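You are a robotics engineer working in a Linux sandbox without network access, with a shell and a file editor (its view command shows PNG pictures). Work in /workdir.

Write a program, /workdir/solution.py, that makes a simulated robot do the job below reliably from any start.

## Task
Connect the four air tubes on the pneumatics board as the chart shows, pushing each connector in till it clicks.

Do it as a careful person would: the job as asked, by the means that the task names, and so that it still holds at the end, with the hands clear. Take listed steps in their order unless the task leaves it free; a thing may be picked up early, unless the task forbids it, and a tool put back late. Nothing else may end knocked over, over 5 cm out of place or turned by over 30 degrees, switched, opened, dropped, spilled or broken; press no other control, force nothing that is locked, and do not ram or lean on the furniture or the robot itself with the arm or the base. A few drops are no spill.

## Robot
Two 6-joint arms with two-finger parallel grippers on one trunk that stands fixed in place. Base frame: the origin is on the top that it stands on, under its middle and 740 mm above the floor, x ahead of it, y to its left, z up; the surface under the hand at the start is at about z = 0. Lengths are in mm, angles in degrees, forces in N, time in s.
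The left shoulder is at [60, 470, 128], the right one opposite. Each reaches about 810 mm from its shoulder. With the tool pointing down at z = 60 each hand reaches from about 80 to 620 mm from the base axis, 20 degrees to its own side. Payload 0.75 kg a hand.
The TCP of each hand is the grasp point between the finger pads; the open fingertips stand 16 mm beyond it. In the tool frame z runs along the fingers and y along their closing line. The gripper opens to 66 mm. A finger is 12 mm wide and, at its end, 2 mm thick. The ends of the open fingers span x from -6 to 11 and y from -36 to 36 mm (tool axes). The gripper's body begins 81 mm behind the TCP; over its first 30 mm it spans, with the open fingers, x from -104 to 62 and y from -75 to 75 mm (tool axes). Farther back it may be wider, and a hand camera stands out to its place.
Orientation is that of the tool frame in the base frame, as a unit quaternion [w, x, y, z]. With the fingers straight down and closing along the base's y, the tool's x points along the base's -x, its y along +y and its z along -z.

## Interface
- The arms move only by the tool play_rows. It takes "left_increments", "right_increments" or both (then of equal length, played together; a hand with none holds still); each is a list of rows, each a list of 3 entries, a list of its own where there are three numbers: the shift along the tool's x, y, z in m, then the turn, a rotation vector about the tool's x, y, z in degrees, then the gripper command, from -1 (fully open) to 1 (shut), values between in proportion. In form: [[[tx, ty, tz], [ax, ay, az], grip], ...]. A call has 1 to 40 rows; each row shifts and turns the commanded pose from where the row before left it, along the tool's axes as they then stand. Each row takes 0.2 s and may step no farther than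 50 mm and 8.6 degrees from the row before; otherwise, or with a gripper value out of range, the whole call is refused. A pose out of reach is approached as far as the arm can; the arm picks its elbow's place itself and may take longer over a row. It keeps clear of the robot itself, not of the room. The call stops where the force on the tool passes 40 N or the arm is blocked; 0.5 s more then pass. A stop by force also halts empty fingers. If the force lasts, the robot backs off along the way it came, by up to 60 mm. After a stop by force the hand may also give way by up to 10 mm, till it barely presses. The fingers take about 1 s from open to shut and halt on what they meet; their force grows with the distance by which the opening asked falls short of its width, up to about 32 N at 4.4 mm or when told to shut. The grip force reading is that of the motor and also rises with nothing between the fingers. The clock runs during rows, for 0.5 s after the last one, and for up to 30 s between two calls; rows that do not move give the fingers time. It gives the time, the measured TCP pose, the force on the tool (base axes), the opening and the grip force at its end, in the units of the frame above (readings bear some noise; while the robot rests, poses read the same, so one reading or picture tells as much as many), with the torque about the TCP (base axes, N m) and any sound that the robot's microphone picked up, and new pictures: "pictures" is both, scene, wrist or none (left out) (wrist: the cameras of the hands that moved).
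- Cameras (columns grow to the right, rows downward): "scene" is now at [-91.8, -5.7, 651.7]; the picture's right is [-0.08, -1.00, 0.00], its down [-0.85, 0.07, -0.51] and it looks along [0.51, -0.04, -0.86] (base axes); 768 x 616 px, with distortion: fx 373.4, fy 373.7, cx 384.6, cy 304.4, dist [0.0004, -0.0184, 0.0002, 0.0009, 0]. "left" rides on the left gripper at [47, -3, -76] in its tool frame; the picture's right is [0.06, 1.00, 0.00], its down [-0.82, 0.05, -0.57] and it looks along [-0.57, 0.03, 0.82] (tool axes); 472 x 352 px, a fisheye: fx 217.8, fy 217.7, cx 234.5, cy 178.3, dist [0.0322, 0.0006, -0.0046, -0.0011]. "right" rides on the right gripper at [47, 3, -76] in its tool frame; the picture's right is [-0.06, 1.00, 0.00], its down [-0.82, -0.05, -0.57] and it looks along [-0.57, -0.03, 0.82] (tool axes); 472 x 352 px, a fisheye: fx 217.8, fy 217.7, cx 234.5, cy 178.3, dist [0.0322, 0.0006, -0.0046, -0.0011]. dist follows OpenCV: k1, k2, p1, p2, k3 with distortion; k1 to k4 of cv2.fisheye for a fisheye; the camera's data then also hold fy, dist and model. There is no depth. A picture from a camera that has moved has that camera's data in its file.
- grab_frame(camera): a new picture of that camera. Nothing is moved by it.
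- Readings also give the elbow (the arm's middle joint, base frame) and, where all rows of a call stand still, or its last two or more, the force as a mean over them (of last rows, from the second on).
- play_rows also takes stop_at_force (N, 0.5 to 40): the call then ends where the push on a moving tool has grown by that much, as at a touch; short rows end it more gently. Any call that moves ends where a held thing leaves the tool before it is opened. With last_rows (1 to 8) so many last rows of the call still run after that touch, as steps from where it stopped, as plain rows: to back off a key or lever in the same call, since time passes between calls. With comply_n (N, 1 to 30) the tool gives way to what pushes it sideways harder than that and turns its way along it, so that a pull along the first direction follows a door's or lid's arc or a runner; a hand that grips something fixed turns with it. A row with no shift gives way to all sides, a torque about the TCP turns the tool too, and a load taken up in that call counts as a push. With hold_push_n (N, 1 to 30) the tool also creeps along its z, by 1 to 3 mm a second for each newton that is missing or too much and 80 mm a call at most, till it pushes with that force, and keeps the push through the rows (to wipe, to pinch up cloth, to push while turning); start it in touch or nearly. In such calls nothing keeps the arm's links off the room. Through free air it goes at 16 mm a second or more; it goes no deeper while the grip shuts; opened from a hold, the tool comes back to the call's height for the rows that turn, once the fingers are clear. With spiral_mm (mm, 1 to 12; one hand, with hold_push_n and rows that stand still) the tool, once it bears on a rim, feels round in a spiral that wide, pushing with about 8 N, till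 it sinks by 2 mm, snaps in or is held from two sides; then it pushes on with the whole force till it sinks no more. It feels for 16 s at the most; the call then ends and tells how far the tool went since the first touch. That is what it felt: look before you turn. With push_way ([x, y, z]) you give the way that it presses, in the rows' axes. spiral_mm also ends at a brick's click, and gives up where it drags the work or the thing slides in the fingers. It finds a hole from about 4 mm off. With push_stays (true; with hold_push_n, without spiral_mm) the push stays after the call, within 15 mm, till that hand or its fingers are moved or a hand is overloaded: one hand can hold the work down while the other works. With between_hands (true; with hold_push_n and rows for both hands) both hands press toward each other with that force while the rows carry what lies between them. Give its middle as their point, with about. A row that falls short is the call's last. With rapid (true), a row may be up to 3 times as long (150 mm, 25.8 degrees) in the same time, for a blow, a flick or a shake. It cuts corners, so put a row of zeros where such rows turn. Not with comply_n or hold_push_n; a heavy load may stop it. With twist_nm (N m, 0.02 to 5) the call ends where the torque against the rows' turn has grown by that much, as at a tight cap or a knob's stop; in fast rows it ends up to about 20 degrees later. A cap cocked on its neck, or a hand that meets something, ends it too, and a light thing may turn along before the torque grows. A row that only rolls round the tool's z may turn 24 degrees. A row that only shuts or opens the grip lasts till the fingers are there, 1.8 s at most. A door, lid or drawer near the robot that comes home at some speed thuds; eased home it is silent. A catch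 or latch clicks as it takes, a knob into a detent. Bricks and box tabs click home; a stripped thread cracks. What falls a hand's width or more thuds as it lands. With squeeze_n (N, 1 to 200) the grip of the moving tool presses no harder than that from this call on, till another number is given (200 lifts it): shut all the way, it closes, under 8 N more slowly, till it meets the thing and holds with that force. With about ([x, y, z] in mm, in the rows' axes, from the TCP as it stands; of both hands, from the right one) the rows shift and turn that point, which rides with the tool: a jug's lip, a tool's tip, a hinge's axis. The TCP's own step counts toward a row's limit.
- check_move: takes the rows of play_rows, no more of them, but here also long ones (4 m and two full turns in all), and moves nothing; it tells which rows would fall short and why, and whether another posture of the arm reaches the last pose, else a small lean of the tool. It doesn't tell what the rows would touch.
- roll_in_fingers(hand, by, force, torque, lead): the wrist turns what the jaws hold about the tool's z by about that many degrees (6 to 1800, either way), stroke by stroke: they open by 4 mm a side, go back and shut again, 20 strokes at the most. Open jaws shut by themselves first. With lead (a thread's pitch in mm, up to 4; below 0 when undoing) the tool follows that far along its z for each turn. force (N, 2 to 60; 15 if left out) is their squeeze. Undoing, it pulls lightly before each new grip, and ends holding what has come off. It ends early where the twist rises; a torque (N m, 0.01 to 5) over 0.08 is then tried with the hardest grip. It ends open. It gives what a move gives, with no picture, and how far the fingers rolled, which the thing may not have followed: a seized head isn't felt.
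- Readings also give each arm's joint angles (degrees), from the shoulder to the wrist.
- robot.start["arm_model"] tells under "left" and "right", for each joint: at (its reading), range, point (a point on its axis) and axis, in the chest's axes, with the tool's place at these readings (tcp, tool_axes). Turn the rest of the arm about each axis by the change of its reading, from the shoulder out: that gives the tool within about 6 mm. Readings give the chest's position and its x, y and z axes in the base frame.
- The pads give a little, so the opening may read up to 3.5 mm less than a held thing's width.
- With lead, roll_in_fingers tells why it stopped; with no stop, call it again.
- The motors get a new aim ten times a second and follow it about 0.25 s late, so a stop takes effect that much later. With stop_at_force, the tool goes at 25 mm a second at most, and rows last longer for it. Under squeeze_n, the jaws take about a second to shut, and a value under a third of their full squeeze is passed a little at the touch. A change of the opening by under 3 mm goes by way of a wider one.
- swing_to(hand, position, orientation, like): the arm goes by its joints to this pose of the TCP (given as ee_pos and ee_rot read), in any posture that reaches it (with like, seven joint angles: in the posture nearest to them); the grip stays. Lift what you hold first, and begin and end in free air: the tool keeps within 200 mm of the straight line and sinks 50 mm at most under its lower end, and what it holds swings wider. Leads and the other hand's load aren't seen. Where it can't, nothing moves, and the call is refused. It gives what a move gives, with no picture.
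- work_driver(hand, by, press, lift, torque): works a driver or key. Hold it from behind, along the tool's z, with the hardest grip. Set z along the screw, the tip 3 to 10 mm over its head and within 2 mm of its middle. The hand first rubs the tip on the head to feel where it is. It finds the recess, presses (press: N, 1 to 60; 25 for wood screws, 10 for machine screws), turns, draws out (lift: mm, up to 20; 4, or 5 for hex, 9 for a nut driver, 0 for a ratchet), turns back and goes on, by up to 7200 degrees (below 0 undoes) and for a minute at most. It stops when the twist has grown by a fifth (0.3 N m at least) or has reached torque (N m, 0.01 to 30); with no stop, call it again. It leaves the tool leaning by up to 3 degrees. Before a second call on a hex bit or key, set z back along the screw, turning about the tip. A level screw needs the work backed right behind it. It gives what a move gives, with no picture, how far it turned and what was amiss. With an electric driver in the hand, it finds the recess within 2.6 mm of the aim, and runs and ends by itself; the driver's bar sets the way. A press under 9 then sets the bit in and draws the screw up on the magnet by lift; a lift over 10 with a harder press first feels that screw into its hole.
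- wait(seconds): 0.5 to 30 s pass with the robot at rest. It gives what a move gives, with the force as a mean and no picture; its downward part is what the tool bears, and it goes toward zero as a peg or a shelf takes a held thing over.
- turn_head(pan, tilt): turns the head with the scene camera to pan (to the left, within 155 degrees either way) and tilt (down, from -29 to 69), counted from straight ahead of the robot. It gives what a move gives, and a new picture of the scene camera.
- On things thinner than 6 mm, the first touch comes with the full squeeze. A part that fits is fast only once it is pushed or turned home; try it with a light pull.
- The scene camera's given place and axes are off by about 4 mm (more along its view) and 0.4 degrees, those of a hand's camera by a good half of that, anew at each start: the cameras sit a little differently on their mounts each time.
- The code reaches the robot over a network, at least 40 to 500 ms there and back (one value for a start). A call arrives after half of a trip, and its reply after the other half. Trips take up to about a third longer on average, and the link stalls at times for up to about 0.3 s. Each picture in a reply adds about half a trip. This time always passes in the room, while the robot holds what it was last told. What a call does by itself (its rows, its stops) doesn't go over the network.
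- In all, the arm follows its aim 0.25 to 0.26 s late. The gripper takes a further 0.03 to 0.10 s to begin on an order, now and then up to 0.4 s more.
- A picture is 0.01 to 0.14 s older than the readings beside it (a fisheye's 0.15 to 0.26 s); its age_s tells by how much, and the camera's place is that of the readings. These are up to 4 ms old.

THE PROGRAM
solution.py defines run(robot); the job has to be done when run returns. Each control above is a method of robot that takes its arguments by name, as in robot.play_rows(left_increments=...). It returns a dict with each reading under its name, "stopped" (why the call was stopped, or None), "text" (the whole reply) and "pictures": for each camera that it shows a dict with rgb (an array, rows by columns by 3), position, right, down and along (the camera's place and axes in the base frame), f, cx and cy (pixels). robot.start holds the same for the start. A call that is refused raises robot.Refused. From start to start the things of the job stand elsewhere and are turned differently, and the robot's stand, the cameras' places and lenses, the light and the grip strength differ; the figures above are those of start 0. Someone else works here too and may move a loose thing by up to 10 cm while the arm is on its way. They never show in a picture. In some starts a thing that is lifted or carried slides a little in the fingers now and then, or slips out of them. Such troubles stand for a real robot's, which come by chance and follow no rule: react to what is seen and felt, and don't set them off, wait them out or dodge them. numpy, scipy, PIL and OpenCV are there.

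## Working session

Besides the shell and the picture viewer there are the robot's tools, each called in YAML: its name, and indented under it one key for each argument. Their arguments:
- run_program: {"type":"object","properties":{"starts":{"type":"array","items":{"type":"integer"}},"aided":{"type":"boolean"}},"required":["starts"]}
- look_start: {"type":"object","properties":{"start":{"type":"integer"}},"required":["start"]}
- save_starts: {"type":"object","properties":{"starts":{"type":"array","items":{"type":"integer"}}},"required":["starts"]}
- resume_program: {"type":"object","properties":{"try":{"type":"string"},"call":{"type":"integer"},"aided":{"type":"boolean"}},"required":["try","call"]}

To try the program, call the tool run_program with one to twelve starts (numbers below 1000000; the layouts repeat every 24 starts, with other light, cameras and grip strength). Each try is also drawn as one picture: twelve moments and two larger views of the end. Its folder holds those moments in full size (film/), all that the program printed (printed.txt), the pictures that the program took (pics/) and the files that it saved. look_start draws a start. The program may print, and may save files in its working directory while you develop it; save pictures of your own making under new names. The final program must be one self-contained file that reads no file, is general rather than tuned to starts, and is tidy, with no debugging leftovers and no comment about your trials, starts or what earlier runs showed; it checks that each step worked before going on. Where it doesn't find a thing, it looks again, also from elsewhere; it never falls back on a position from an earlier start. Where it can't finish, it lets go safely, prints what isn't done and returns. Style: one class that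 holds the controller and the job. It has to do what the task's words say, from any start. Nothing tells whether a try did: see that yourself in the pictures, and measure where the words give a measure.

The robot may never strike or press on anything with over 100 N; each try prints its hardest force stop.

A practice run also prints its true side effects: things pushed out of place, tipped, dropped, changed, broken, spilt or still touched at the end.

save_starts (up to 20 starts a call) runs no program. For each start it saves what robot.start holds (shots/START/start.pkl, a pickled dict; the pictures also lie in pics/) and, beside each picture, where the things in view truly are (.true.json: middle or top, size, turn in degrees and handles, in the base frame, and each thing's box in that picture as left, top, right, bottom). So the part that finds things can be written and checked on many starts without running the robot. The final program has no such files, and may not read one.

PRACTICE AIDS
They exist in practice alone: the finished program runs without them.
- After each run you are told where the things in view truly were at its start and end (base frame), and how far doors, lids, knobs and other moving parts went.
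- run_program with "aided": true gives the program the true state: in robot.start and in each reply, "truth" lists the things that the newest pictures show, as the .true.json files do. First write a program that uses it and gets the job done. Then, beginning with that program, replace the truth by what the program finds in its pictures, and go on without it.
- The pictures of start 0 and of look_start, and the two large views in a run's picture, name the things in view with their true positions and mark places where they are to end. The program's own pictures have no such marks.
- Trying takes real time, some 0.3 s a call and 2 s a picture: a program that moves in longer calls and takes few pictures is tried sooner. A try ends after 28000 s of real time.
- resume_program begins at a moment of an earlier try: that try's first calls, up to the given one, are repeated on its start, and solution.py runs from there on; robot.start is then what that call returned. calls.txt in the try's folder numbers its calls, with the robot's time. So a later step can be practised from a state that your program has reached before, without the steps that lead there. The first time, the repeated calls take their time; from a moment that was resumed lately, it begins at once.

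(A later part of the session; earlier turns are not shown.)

run_program:
  starts: [83,71,65,62,51,55]
  aided: true

```text
start 83: the program ran to its end; ended at 962 s after 646 calls; force stops 0; side effects: none; picture: runs/031_start83/film.png
truly, at the start (base frame, mm): yellow air tube middle [212.0, -203.0, 3.0]; yellow connector middle [303.0, -146.0, 7.0], turned -72.0 degrees; yellow connector middle [319.0, -197.0, 7.0], turned -72.0 degrees; blue air tube middle [168.0, 66.0, 3.0]; blue connector middle [272.0, 40.0, 7.0], turned -119.0 degrees; blue connector middle [246.0, -7.0, 7.0], turned -119.0 degrees; black air tube middle [244.0, -291.0, 3.0]; black connector middle [345.0, -256.0, 7.0], turned -86.0 degrees; black connector middle [349.0, -310.0, 7.0], turned -86.0 degrees; red air tube middle [304.0, -15.0, 3.0]; red connector middle [392.0, 52.0, 7.0], turned -89.0 degrees; red connector middle [393.0, -1.0, 7.0], turned -89.0 degrees; seal plate middle [220.0, 446.0, 12.0], turned -90.0 degrees; seal plate middle [220.0, 508.0, 12.0], turned -90.0 degrees; solenoid coil middle [269.0, 352.0, 14.0], turned -90.0 degrees; solenoid coil middle [341.0, 352.0, 14.0], turned -90.0 degrees
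truly, at the end (base frame, mm): yellow air tube middle [315.0, 66.0, 23.0]; yellow connector middle [415.0, 105.0, 42.0], turned -90.0 degrees; yellow connector middle [415.0, 25.0, 42.0], turned -90.0 degrees; blue air tube middle [315.0, -66.0, 21.0]; blue connector middle [415.0, -20.0, 42.0], turned -91.0 degrees; blue connector middle [415.0, -110.0, 42.0], turned -90.0 degrees; black air tube middle [317.0, -218.0, 21.0]; black connector middle [415.0, -155.0, 42.0], turned -90.0 degrees; black connector middle [414.0, -280.0, 42.0], turned -90.0 degrees; red air tube middle [325.0, -301.0, 22.0]; red connector middle [415.0, -200.0, 42.0], turned -90.0 degrees; red connector middle [415.0, -380.0, 42.0], turned -91.0 degrees; seal plate middle [220.0, 446.0, 12.0], turned -90.0 degrees; seal plate middle [220.0, 508.0, 12.0], turned -90.0 degrees; solenoid coil middle [269.0, 352.0, 14.0], turned -90.0 degrees; solenoid coil middle [341.0, 352.0, 14.0], turned -90.0 degrees
[  65.3 s] blue connector laid down at a better place
[ 114.5 s] red connector laid down at a better place
[ 159.0 s] yellow connector laid down at a better place
[ 242.9 s] yellow connector clicked into port G
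[ 314.7 s] yellow connector clicked into port P1
[ 427.7 s] black connector clicked into port A
[ 486.1 s] black connector clicked into port 4
[ 563.7 s] red connector clicked into port 2
[ 624.5 s] red connector clicked into port B
[ 680.3 s] blue connector laid down at a better place
[ 735.8 s] blue connector laid down at a better place
[ 789.5 s] blue connector laid down at a better place
[ 875.2 s] blue connector clicked into port 1
[ 956.1 s] blue connector clicked into port P2
All four tubes are connected.

start 71: the program ran to its end; ended at 755 s after 551 calls; force stops 0; side effects: none; picture: runs/031_start71/film.png
truly, at the start (base frame, mm): yellow air tube middle [293.0, -165.0, 3.0]; yellow connector middle [397.0, -190.0, 7.0], turned -119.0 degrees; yellow connector middle [371.0, -238.0, 7.0], turned -119.0 degrees; blue air tube middle [143.0, -27.0, 3.0]; blue connector middle [246.0, 0.0, 7.0], turned -90.0 degrees; blue connector middle [246.0, -54.0, 7.0], turned -90.0 degrees; black air tube middle [256.0, -393.0, 3.0]; black connector middle [341.0, -329.0, 7.0], turned -68.0 degrees; black connector middle [361.0, -380.0, 7.0], turned -68.0 degrees; red air tube middle [280.0, 54.0, 3.0]; red connector middle [386.0, 40.0, 7.0], turned -112.0 degrees; red connector middle [366.0, -10.0, 7.0], turned -112.0 degrees; exhaust silencer middle [420.0, 334.0, 32.0], turned -90.0 degrees; valve terminal leaflet middle [586.0, 570.0, 133.0], turned -90.0 degrees; solenoid coil middle [341.0, 352.0, 14.0], turned -90.0 degrees; exhaust silencer middle [420.0, 282.0, 32.0], turned -90.0 degrees
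truly, at the end (base frame, mm): yellow air tube middle [314.0, 63.0, 23.0]; yellow connector middle [414.0, 105.0, 42.0], turned -90.0 degrees; yellow connector middle [414.0, 25.0, 42.0], turned -88.0 degrees; blue air tube middle [315.0, -66.0, 22.0]; blue connector middle [415.0, -20.0, 42.0], turned -90.0 degrees; blue connector middle [415.0, -110.0, 42.0], turned -90.0 degrees; black air tube middle [317.0, -217.0, 22.0]; black connector middle [415.0, -155.0, 42.0], turned -90.0 degrees; black connector middle [414.0, -280.0, 42.0], turned -90.0 degrees; red air tube middle [323.0, -288.0, 23.0]; red connector middle [414.0, -200.0, 42.0], turned -90.0 degrees; red connector middle [415.0, -380.0, 42.0], turned -90.0 degrees; exhaust silencer middle [420.0, 334.0, 32.0], turned -90.0 degrees; valve terminal leaflet middle [586.0, 570.0, 133.0], turned -90.0 degrees; solenoid coil middle [341.0, 352.0, 14.0], turned -90.0 degrees; exhaust silencer middle [420.0, 282.0, 32.0], turned -90.0 degrees
[  73.6 s] red connector laid down at a better place
[ 114.8 s] red connector laid down at a better place
[ 155.2 s] yellow connector laid down at a better place
[ 193.2 s] yellow connector laid down at a better place
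[ 281.5 s] yellow connector clicked into port G
[ 351.7 s] yellow connector clicked into port P1
[ 421.8 s] black connector clicked into port A
[ 475.9 s] black connector clicked into port 4
[ 564.5 s] red connector clicked into port 2
[ 621.3 s] red connector clicked into port B
[ 687.2 s] blue connector clicked into port 1
[ 750.3 s] blue connector clicked into port P2
All four tubes are connected.

start 65: the program ran to its end; ended at 710 s after 539 calls; force stops 0; side effects: none; picture: runs/031_start65/film.png
truly, at the start (base frame, mm): yellow air tube middle [298.0, -222.0, 4.0]; yellow connector middle [395.0, -178.0, 7.0], turned -80.0 degrees; yellow connector middle [404.0, -231.0, 7.0], turned -82.0 degrees; blue air tube middle [217.0, 99.0, 3.0]; blue connector middle [319.0, 131.0, 7.0], turned -87.0 degrees; blue connector middle [321.0, 77.0, 7.0], turned -87.0 degrees; black air tube middle [301.0, -295.0, 4.0]; black connector middle [404.0, -321.0, 6.0], turned -118.0 degrees; black connector middle [378.0, -369.0, 7.0], turned -118.0 degrees; red air tube middle [188.0, -67.0, 3.0]; red connector middle [295.0, -59.0, 7.0], turned -101.0 degrees; red connector middle [285.0, -112.0, 7.0], turned -101.0 degrees; exhaust silencer middle [420.0, 334.0, 32.0], turned -90.0 degrees; valve terminal leaflet middle [587.0, 570.0, 133.0], turned -90.0 degrees; solenoid coil middle [341.0, 352.0, 14.0], turned -90.0 degrees; exhaust silencer middle [420.0, 282.0, 32.0], turned -90.0 degrees
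truly, at the end (base frame, mm): yellow air tube middle [315.0, 63.0, 21.0]; yellow connector middle [415.0, 105.0, 42.0], turned -90.0 degrees; yellow connector middle [415.0, 25.0, 42.0], turned -90.0 degrees; blue air tube middle [315.0, -67.0, 22.0]; blue connector middle [415.0, -20.0, 42.0], turned -90.0 degrees; blue connector middle [414.0, -110.0, 42.0], turned -89.0 degrees; black air tube middle [317.0, -220.0, 20.0]; black connector middle [415.0, -155.0, 42.0], turned -90.0 degrees; black connector middle [415.0, -280.0, 42.0], turned -90.0 degrees; red air tube middle [322.0, -289.0, 24.0]; red connector middle [415.0, -200.0, 42.0], turned -90.0 degrees; red connector middle [414.0, -380.0, 42.0], turned -90.0 degrees; exhaust silencer middle [420.0, 334.0, 32.0], turned -90.0 degrees; valve terminal leaflet middle [587.0, 570.0, 133.0], turned -90.0 degrees; solenoid coil middle [341.0, 352.0, 14.0], turned -90.0 degrees; exhaust silencer middle [420.0, 282.0, 32.0], turned -90.0 degrees
[  61.2 s] blue connector laid down at a better place
[ 101.1 s] blue connector laid down at a better place
[ 143.0 s] yellow connector laid down at a better place
[ 231.1 s] yellow connector clicked into port G
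[ 302.0 s] yellow connector clicked into port P1
[ 368.1 s] black connector clicked into port A
[ 418.6 s] black connector clicked into port 4
[ 484.9 s] red connector clicked into port 2
[ 535.5 s] red connector clicked into port B
[ 557.6 s] the right arm stopped: stopped in row 8 (right hand): the held thing left the tool; the commanded pose is now the measured one
[ 647.2 s] blue connector clicked into port 1
[ 705.0 s] blue connector clicked into port P2
All four tubes are connected.

start 62: the program ran to its end; ended at 796 s after 472 calls; force stops 0; side effects: none; picture: runs/031_start62/film.png
truly, at the start (base frame, mm): yellow air tube middle [247.0, -281.0, 3.0]; yellow connector middle [323.0, -207.0, 7.0], turned -61.0 degrees; yellow connector middle [350.0, -254.0, 7.0], turned -61.0 degrees; blue air tube middle [285.0, 19.0, 3.0]; blue connector middle [366.0, 92.0, 7.0], turned -62.0 degrees; blue connector middle [386.0, 42.0, 7.0], turned -61.0 degrees; black air tube middle [301.0, -282.0, 7.0]; black connector middle [405.0, -273.0, 7.0], turned -100.0 degrees; black connector middle [397.0, -325.0, 6.0], turned -100.0 degrees; red air tube middle [209.0, -51.0, 4.0]; red connector middle [309.0, -9.0, 10.0], turned -83.0 degrees; red connector middle [314.0, -78.0, 7.0], turned -89.0 degrees; seal plate middle [220.0, 446.0, 12.0], turned -90.0 degrees; seal plate middle [220.0, 508.0, 12.0], turned -90.0 degrees; solenoid coil middle [269.0, 352.0, 14.0], turned -90.0 degrees; solenoid coil middle [341.0, 352.0, 14.0], turned -90.0 degrees
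truly, at the end (base frame, mm): yellow air tube middle [315.0, 66.0, 23.0]; yellow connector middle [415.0, 105.0, 42.0], turned -90.0 degrees; yellow connector middle [415.0, 25.0, 42.0], turned -89.0 degrees; blue air tube middle [322.0, -46.0, 33.0]; blue connector middle [414.0, -110.0, 42.0], turned -90.0 degrees; blue connector middle [415.0, -20.0, 42.0], turned 89.0 degrees; black air tube middle [318.0, -217.0, 24.0]; black connector middle [415.0, -155.0, 42.0], turned -90.0 degrees; black connector middle [415.0, -280.0, 42.0], turned -90.0 degrees; red air tube middle [323.0, -288.0, 22.0]; red connector middle [414.0, -200.0, 42.0], turned -90.0 degrees; red connector middle [415.0, -380.0, 42.0], turned -90.0 degrees; seal plate middle [220.0, 446.0, 12.0], turned -90.0 degrees; seal plate middle [220.0, 508.0, 12.0], turned -90.0 degrees; solenoid coil middle [269.0, 352.0, 14.0], turned -90.0 degrees; solenoid coil middle [341.0, 352.0, 14.0], turned -90.0 degrees
[  75.4 s] blue connector laid down at a better place
[ 126.0 s] blue connector laid down at a better place
[ 174.2 s] yellow connector laid down at a better place
[ 253.6 s] yellow connector clicked into port G
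[ 323.8 s] yellow connector clicked into port P1
[ 403.7 s] black connector clicked into port A
[ 470.3 s] black connector clicked into port 4
[ 555.4 s] red connector clicked into port 2
[ 620.6 s] red connector clicked into port B
[ 702.1 s] blue connector clicked into port 1
[ 789.9 s] blue connector clicked into port P2
All four tubes are connected.

start 51: the program ran to its end; ended at 740 s after 440 calls; force stops 0; side effects: none; picture: runs/031_start51/film.png
truly, at the start (base frame, mm): yellow air tube middle [331.0, -251.0, 3.0]; yellow connector middle [441.0, -247.0, 7.0], turned -112.0 degrees; yellow connector middle [421.0, -297.0, 7.0], turned -112.0 degrees; blue air tube middle [335.0, 18.0, 3.0]; blue connector middle [431.0, 64.0, 7.0], turned -79.0 degrees; blue connector middle [441.0, 11.0, 7.0], turned -79.0 degrees; black air tube middle [191.0, -309.0, 3.0]; black connector middle [282.0, -253.0, 7.0], turned -73.0 degrees; black connector middle [298.0, -304.0, 7.0], turned -73.0 degrees; red air tube middle [313.0, -149.0, 3.0]; red connector middle [396.0, -83.0, 7.0], turned -66.0 degrees; red connector middle [418.0, -132.0, 7.0], turned -66.0 degrees; seal plate middle [270.0, 458.0, 12.0], turned -90.0 degrees; seal plate middle [270.0, 520.0, 12.0], turned -90.0 degrees; seal plate middle [270.0, 396.0, 12.0], turned -90.0 degrees; seal rest middle [270.0, 520.0, 5.0], turned -90.0 degrees
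truly, at the end (base frame, mm): yellow air tube middle [366.0, 4.0, 22.0]; yellow connector middle [465.0, 55.0, 42.0], turned -90.0 degrees; yellow connector middle [465.0, -25.0, 42.0], turned -90.0 degrees; blue air tube middle [365.0, -118.0, 22.0]; blue connector middle [465.0, -70.0, 42.0], turned -89.0 degrees; blue connector middle [465.0, -160.0, 42.0], turned -90.0 degrees; black air tube middle [367.0, -269.0, 21.0]; black connector middle [464.0, -205.0, 42.0], turned -90.0 degrees; black connector middle [465.0, -330.0, 42.0], turned -90.0 degrees; red air tube middle [372.0, -339.0, 24.0]; red connector middle [465.0, -250.0, 42.0], turned -90.0 degrees; red connector middle [464.0, -430.0, 42.0], turned -90.0 degrees; seal plate middle [270.0, 458.0, 12.0], turned -90.0 degrees; seal plate middle [270.0, 396.0, 12.0], turned -90.0 degrees; seal rest middle [270.0, 520.0, 5.0], turned -90.0 degrees; valve terminal leaflet middle [637.0, 520.0, 133.0], turned -90.0 degrees
[  78.6 s] blue connector laid down at a better place
[ 125.4 s] blue connector laid down at a better place
[ 210.1 s] yellow connector clicked into port P1
[ 288.5 s] yellow connector clicked into port G
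[ 368.4 s] black connector clicked into port A
[ 434.8 s] black connector clicked into port 4
[ 515.3 s] red connector clicked into port 2
[ 581.4 s] red connector clicked into port B
[ 660.1 s] blue connector clicked into port 1
[ 733.4 s] blue connector clicked into port P2
All four tubes are connected.

start 55: the program ran to its end; ended at 809 s after 532 calls; force stops 0; side effects: none; picture: runs/031_start55/film.png
truly, at the start (base frame, mm): yellow air tube middle [305.0, -208.0, 3.0]; yellow connector middle [395.0, -162.0, 7.0], turned -78.0 degrees; yellow connector middle [405.0, -215.0, 7.0], turned -78.0 degrees; blue air tube middle [220.0, 65.0, 3.0]; blue connector middle [316.0, 110.0, 7.0], turned -79.0 degrees; blue connector middle [326.0, 57.0, 7.0], turned -79.0 degrees; black air tube middle [133.0, -243.0, 3.0]; black connector middle [235.0, -214.0, 7.0], turned -89.0 degrees; black connector middle [237.0, -267.0, 7.0], turned -89.0 degrees; red air tube middle [258.0, -91.0, 3.0]; red connector middle [363.0, -74.0, 7.0], turned -95.0 degrees; red connector middle [359.0, -127.0, 7.0], turned -95.0 degrees; exhaust silencer middle [420.0, 334.0, 32.0], turned -90.0 degrees; valve terminal leaflet middle [586.0, 570.0, 133.0], turned -90.0 degrees; solenoid coil middle [341.0, 352.0, 14.0], turned -90.0 degrees; exhaust silencer middle [420.0, 282.0, 32.0], turned -90.0 degrees
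truly, at the end (base frame, mm): yellow air tube middle [320.0, 67.0, 22.0]; yellow connector middle [415.0, 105.0, 42.0], turned -90.0 degrees; yellow connector middle [415.0, 25.0, 42.0], turned -90.0 degrees; blue air tube middle [315.0, -67.0, 22.0]; blue connector middle [414.0, -20.0, 42.0], turned -91.0 degrees; blue connector middle [415.0, -110.0, 42.0], turned -90.0 degrees; black air tube middle [317.0, -218.0, 21.0]; black connector middle [415.0, -155.0, 42.0], turned -91.0 degrees; black connector middle [415.0, -280.0, 42.0], turned -90.0 degrees; red air tube middle [323.0, -289.0, 21.0]; red connector middle [415.0, -200.0, 42.0], turned -90.0 degrees; red connector middle [414.0, -380.0, 42.0], turned -90.0 degrees; exhaust silencer middle [420.0, 334.0, 32.0], turned -90.0 degrees; valve terminal leaflet middle [586.0, 570.0, 133.0], turned -90.0 degrees; solenoid coil middle [341.0, 352.0, 14.0], turned -90.0 degrees; exhaust silencer middle [420.0, 282.0, 32.0], turned -90.0 degrees
[  67.7 s] blue connector laid down at a better place
[ 114.9 s] blue connector laid down at a better place
[ 160.6 s] yellow connector laid down at a better place
[ 238.2 s] red connector clicked into port 2
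[ 298.5 s] the right fingers do not hold the connector (opening 0.3)
[ 366.8 s] red connector clicked into port B
[ 444.7 s] yellow connector clicked into port G
[ 528.6 s] yellow connector clicked into port P1
[ 606.5 s] blue connector clicked into port 1
[ 671.0 s] blue connector clicked into port P2
[ 743.7 s] black connector clicked into port A
[ 804.0 s] black connector clicked into port 4
All four tubes are connected.
```

```bash
cd /workdir && ls && wc -l src/* && cat src/a_head.py
```

```text
dev
mk.sh
pics
runs
shots
solution.py
src
start0
v
  196 src/a_head.py
  501 src/b_core.py
  702 src/c_job.py
 1399 total
"""Connects the four air tubes on the pneumatics board as the chart shows.

The scene camera finds the board, reads the chart and finds the loose connectors. Each hand
camera is calibrated against its own fingers and against the row of ports. One connector after
the other is then picked from the table, lined up with its port by sight, felt into the bore,
pushed till it clicks and tried with a light pull. Lengths are in mm, angles in degrees.
"""
from contextlib import suppress
from itertools import permutations, product

import cv2
import numpy as np
from scipy import ndimage
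from scipy.optimize import least_squares
from scipy.spatial.transform import Rotation

HANDS = ("left", "right")
COLOURS = ("yellow", "blue", "red", "black")
UP = np.array([0.0, 0.0, 1.0])
MOST_STEPS = 32

# The board, in its own frame: origin on the table under the mouth of port G, x into the ports.
PORTS = {"G": 0, "P1": -80, "P2": -125, "1": -215, "4": -260, "2": -305, "A": -385, "B": -485}
PORT_HEIGHT = 42.0
RING_RADIUS, BORE_RADIUS, RING_DEPTH = 6.8, 4.0, 2.5
SEAT_DEPTH = 13.5
CHART_FOOT, CHART_LEAN = 82.0, 29.0
TAPE, WALL = 88.0, -707.0            # y of the yellow line and of the wall
OBSTACLES = np.array([              # lowest and highest corner
    [[-2, -535, 0], [70, 48, 20]],        # rail
    [[8, -510, 0], [62, 25, 80]],         # blocks
    [[12, -28, 0], [55, 28, 125]],        # gauge
    [[18, -128, 0], [50, -78, 96]],       # supply handle
    [[18, -302, 0], [58, -242, 132]],     # valve lever
    [[-400, 140, 0], [120, 900, 60]],     # the neighbour's things
], float)

# A connector along its axis, from the middle of its coloured body: start, end, radius.
BODY, COLLAR, STEM, TUBE = (-11.5, 11.5, 6.5), (-15.0, -11.5, 4.6), (11.5, 23.0, 3.0), (-32.0, -15.0, 2.6)
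BEHIND_COLLAR = 22.0                # where the tube is gripped, from the middle of the body
DISC = np.array([[[x, y, 0.0] for x in range(-12, 13, 4) for y in range(-12, 13, 4) if np.hypot(x, y) < 13.0]])
LOOP_DEPTH = 172.0                  # how far a plugged tube hangs out from the ports
HOIST, OVERHANG = 385.0, 68.0       # a tube held by one end hangs free from this height, so far behind the TCP

# The arms.
SHOULDERS = {"left": np.array([60.0, 470.0, 128.0]), "right": np.array([60.0, -470.0, 128.0])}
MIRROR = {"left": -1.0, "right": 1.0}
UPPER_ARM, FOREARM, HAND_LENGTH = np.array([60.0, 0.0, 300.0]), 300.0, 199.75
UPPER_ARM_SECTION = np.array([39.0, 45.0])      # half its thickness and half its width
FLANGE = np.array([[0.0, 0.0, 1.0], [0.0, 1.0, 0.0], [-1.0, 0.0, 0.0]])
SLACK = np.array([0.3, 0.4, 0.45, 0.15, 0.15, 0.1])         # friction: degrees to either side
SOFTNESS = np.array([0.75, 0.18, 0.25, 0.8, 0.35, 1.0])     # degrees per N m
FULL_OPENING, PICK_OPENING = 66.0, 25.0
PUSH_FORCE, HOME_FORCE, PULL_FORCE = 23.5, 31.0, 6.0      # on the connector's body, behind its collar, to try it
TRUNK = np.array([-40.0, 0.0])
REACH, LONGEST_LEAD = 600.0, 80.0    # from shoulder to wrist; from the TCP to its commanded place
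TILTS = (30.0, 22.0, 38.0, 14.0, 6.0, -5.0, -15.0, -25.0)
ROLLS = (0.0, 10.0, 20.0, 30.0, -10.0, -20.0, -30.0)
HAND_BODY = np.array([[x, y, -81.0] for x in np.linspace(-104, 62, 7) for y in np.linspace(-75, 75, 7)])
FINGERTIPS = np.array([[x, y, 16.0] for x in (-6.0, 10.0) for y in (-15.0, 15.0)])
# A finger as the hand camera sees it (tool frame, y from its pad): two corners of its end first.
FINGER = np.array([[10.0, 0.6, 16.2], [-1.0, 0.5, 13.4], [-24.5, 7.0, -55.3], [-24.5, 7.0, -79.3],
                   [20.0, 70.0, -69.3], [21.5, 70.0, -36.8], [20.0, 10.0, -36.8]])
# Where the tip is aimed, from the middle of the ring, at one attempt after the other.
SEARCH = np.array([[0, 0, 0], [0, 0, 0], [0, 0, 0], [0, 0, 2], [0, 0, -2], [0, 2, 0], [0, -2, 0], [0, 0, 0]], float)
# Where a hand stands to calibrate its arm on the ports: x, y, z in the board's frame, yaw, tilt.
LOOKOUTS = {"left": [(-110, -70, 190, -25, 35), (-70, -110, 130, -25, 40), (-75, -10, 130, 0, 25)],
            "right": [(-110, -300, 190, 0, 32), (-70, -400, 130, 15, 28), (-70, -200, 125, -15, 40),
                      (-70, -90, 135, 20, 25)]}


class Setback(Exception):
    """A step went wrong; the job lets go, looks again and goes on."""


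def turn(axis, degrees):
    """Rotation matrix about the x, y or z axis."""
    c, s = np.cos(np.radians(degrees)), np.sin(np.radians(degrees))
    return np.array({"x": [[1, 0, 0], [0, c, -s], [0, s, c]],
                     "y": [[c, 0, s], [0, 1, 0], [-s, 0, c]],
                     "z": [[c, -s, 0], [s, c, 0], [0, 0, 1]]}[axis], float)


def spin(vector):
    """Rotation matrix of a rotation vector in degrees."""
    return Rotation.from_rotvec(vector, degrees=True).as_matrix()


def wrap(degrees):
    return (degrees + 180.0) % 360.0 - 180.0


def attitude(yaw, tilt, roll=0.0):
    """Tool axes with the fingers leaning forward by tilt, rolled about the heading yaw."""
    return turn("z", yaw) @ turn("x", roll) @ turn("y", -tilt) @ np.diag([-1.0, 1.0, -1.0])


def stations(poses, spacing, angle):
    """The poses after the first, with more on the straight way between those that lie far apart."""
    for (start, start_axes), (goal, goal_axes) in zip(poses, poses[1:]):
        rotation = Rotation.from_matrix(start_axes.T @ goal_axes).as_rotvec(degrees=True)
        count = int(max(np.linalg.norm(goal - start) / spacing, np.linalg.norm(rotation) / angle)) + 1
        for share in np.arange(1, count + 1) / count:
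            yield start + share * (goal - start), start_axes @ spin(share * rotation)


def forward(hand, joints):
    """Place and axes of the TCP at these six joint angles."""
    sign = MIRROR[hand]
    axes = turn("z", sign * joints[0]) @ turn("y", joints[1])
    place = SHOULDERS[hand] + axes @ UPPER_ARM
    axes = axes @ turn("y", joints[2] - 90.0)
    place = place + FOREARM * axes[:, 0]
    axes = axes @ turn("x", sign * joints[3]) @ turn("y", joints[4]) @ turn("x", sign * joints[5])
    return place + HAND_LENGTH * axes[:, 0], axes @ FLANGE


def elbow_at(hand, joints):
    """The top of the upper arm."""
    return SHOULDERS[hand] + turn("z", MIRROR[hand] * joints[0]) @ turn("y", joints[1]) @ (UPPER_ARM[2] * UP)


def inverse(hand, place, axes):
    """Joint angles for a TCP pose, with the wrist bent downward; None if out of reach."""
    sign, upper = MIRROR[hand], np.linalg.norm(UPPER_ARM)
    wrist = place - HAND_LENGTH * axes[:, 2] - SHOULDERS[hand]
    span = np.linalg.norm(wrist)
    if not 20.0 < span < upper + FOREARM - 1.0:
        return None
    crank = np.degrees(np.arctan2(UPPER_ARM[0], UPPER_ARM[2]))
    waist = np.degrees(np.arctan2(wrist[1], wrist[0]))
    shoulder = np.degrees(np.arccos(wrist[2] / span)
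                          - np.arccos((upper ** 2 + span ** 2 - FOREARM ** 2) / (2 * upper * span))) - crank
    elbow = np.degrees(np.arccos((span ** 2 - upper ** 2 - FOREARM ** 2) / (2 * upper * FOREARM))) + crank
    rest = (turn("z", waist) @ turn("y", shoulder + elbow - 90.0)).T @ axes @ FLANGE.T
    roll, pitch, twist = np.degrees([np.arctan2(rest[1, 0], -rest[2, 0]), np.arccos(np.clip(rest[0, 0], -1, 1)),
                                     np.arctan2(rest[0, 1], rest[0, 2])])
    return np.array([sign * waist, shoulder, elbow, sign * roll, pitch, sign * twist])


def derivative(function, at, step=1e-3):
    """Numerical Jacobian."""
    here = function(at)
    return np.stack([(function(at + step * unit) - here) / step for unit in np.eye(len(at))], axis=-1)


def project(view, points):
    """Pixels at which a view shows these points."""
    x, y, z = ((np.reshape(points, (-1, 3)) - view["origin"]) @ view["axes"]).T
    k = view["dist"]
    if view["model"] == "fisheye":
        radius = np.hypot(x, y) + 1e-9
        angle = np.arctan2(radius, z)
        scale = angle * np.polyval([k[3], k[2], k[1], k[0], 1.0], angle ** 2) / radius
        a, b = x * scale, y * scale
    else:
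        x, y = x / z, y / z
        r2 = x * x + y * y
        scale = np.polyval([k[4], k[1], k[0], 1.0], r2)
        a = x * scale + 2 * k[2] * x * y + k[3] * (r2 + 2 * x * x)
        b = y * scale + 2 * k[3] * x * y + k[2] * (r2 + 2 * y * y)
    return np.stack([a * view["f"] + view["cx"], b * view["fy"] + view["cy"]], axis=1)


def sample(view, image, points):
    """What an image of this view holds at a two-dimensional array of points."""
    pixels = project(view, points).reshape(*points.shape[:2], 2).astype(np.float32)
    return cv2.remap(image, pixels[..., 0], pixels[..., 1], cv2.INTER_LINEAR)


def lattice(origin, first, first_steps, second, second_steps):
    """A two-dimensional array of points on a plane."""
    return (origin + np.multiply.outer(first_steps, first)[:, None]
            + np.multiply.outer(second_steps, second)[None])


def cylinder(view, centre, axis, part):
    """Pixels of both end circles of a cylinder (start, end, radius) along an axis."""
    side = np.cross(axis, centre - view["origin"] + 1e-6)
    side /= np.linalg.norm(side)
    angles = np.linspace(0.0, 2 * np.pi, 20, endpoint=False)
    rim = part[2] * (np.outer(np.cos(angles), side) + np.outer(np.sin(angles), np.cross(side, axis)))
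    return project(view, np.concatenate([centre + part[0] * axis + rim, centre + part[1] * axis + rim]))


def depth_inside(pixels, outline):
    """How far pixels lie inside the convex hull of an outline; negative outside."""
    corners = outline[cv2.convexHull(outline.astype(np.float32), returnPoints=False).ravel()]
    edges = np.roll(corners, -1, axis=0) - corners
    normals = np.stack([-edges[:, 1], edges[:, 0]], axis=1) / (np.linalg.norm(edges, axis=1)[:, None] + 1e-9)
    return (pixels @ normals.T - (corners * normals).sum(axis=1)).min(axis=1)


def ramp(value, low, high):
    """0 at low, 1 at high."""
    return np.clip((value - low) / (high - low), 0.0, 1.0)
```

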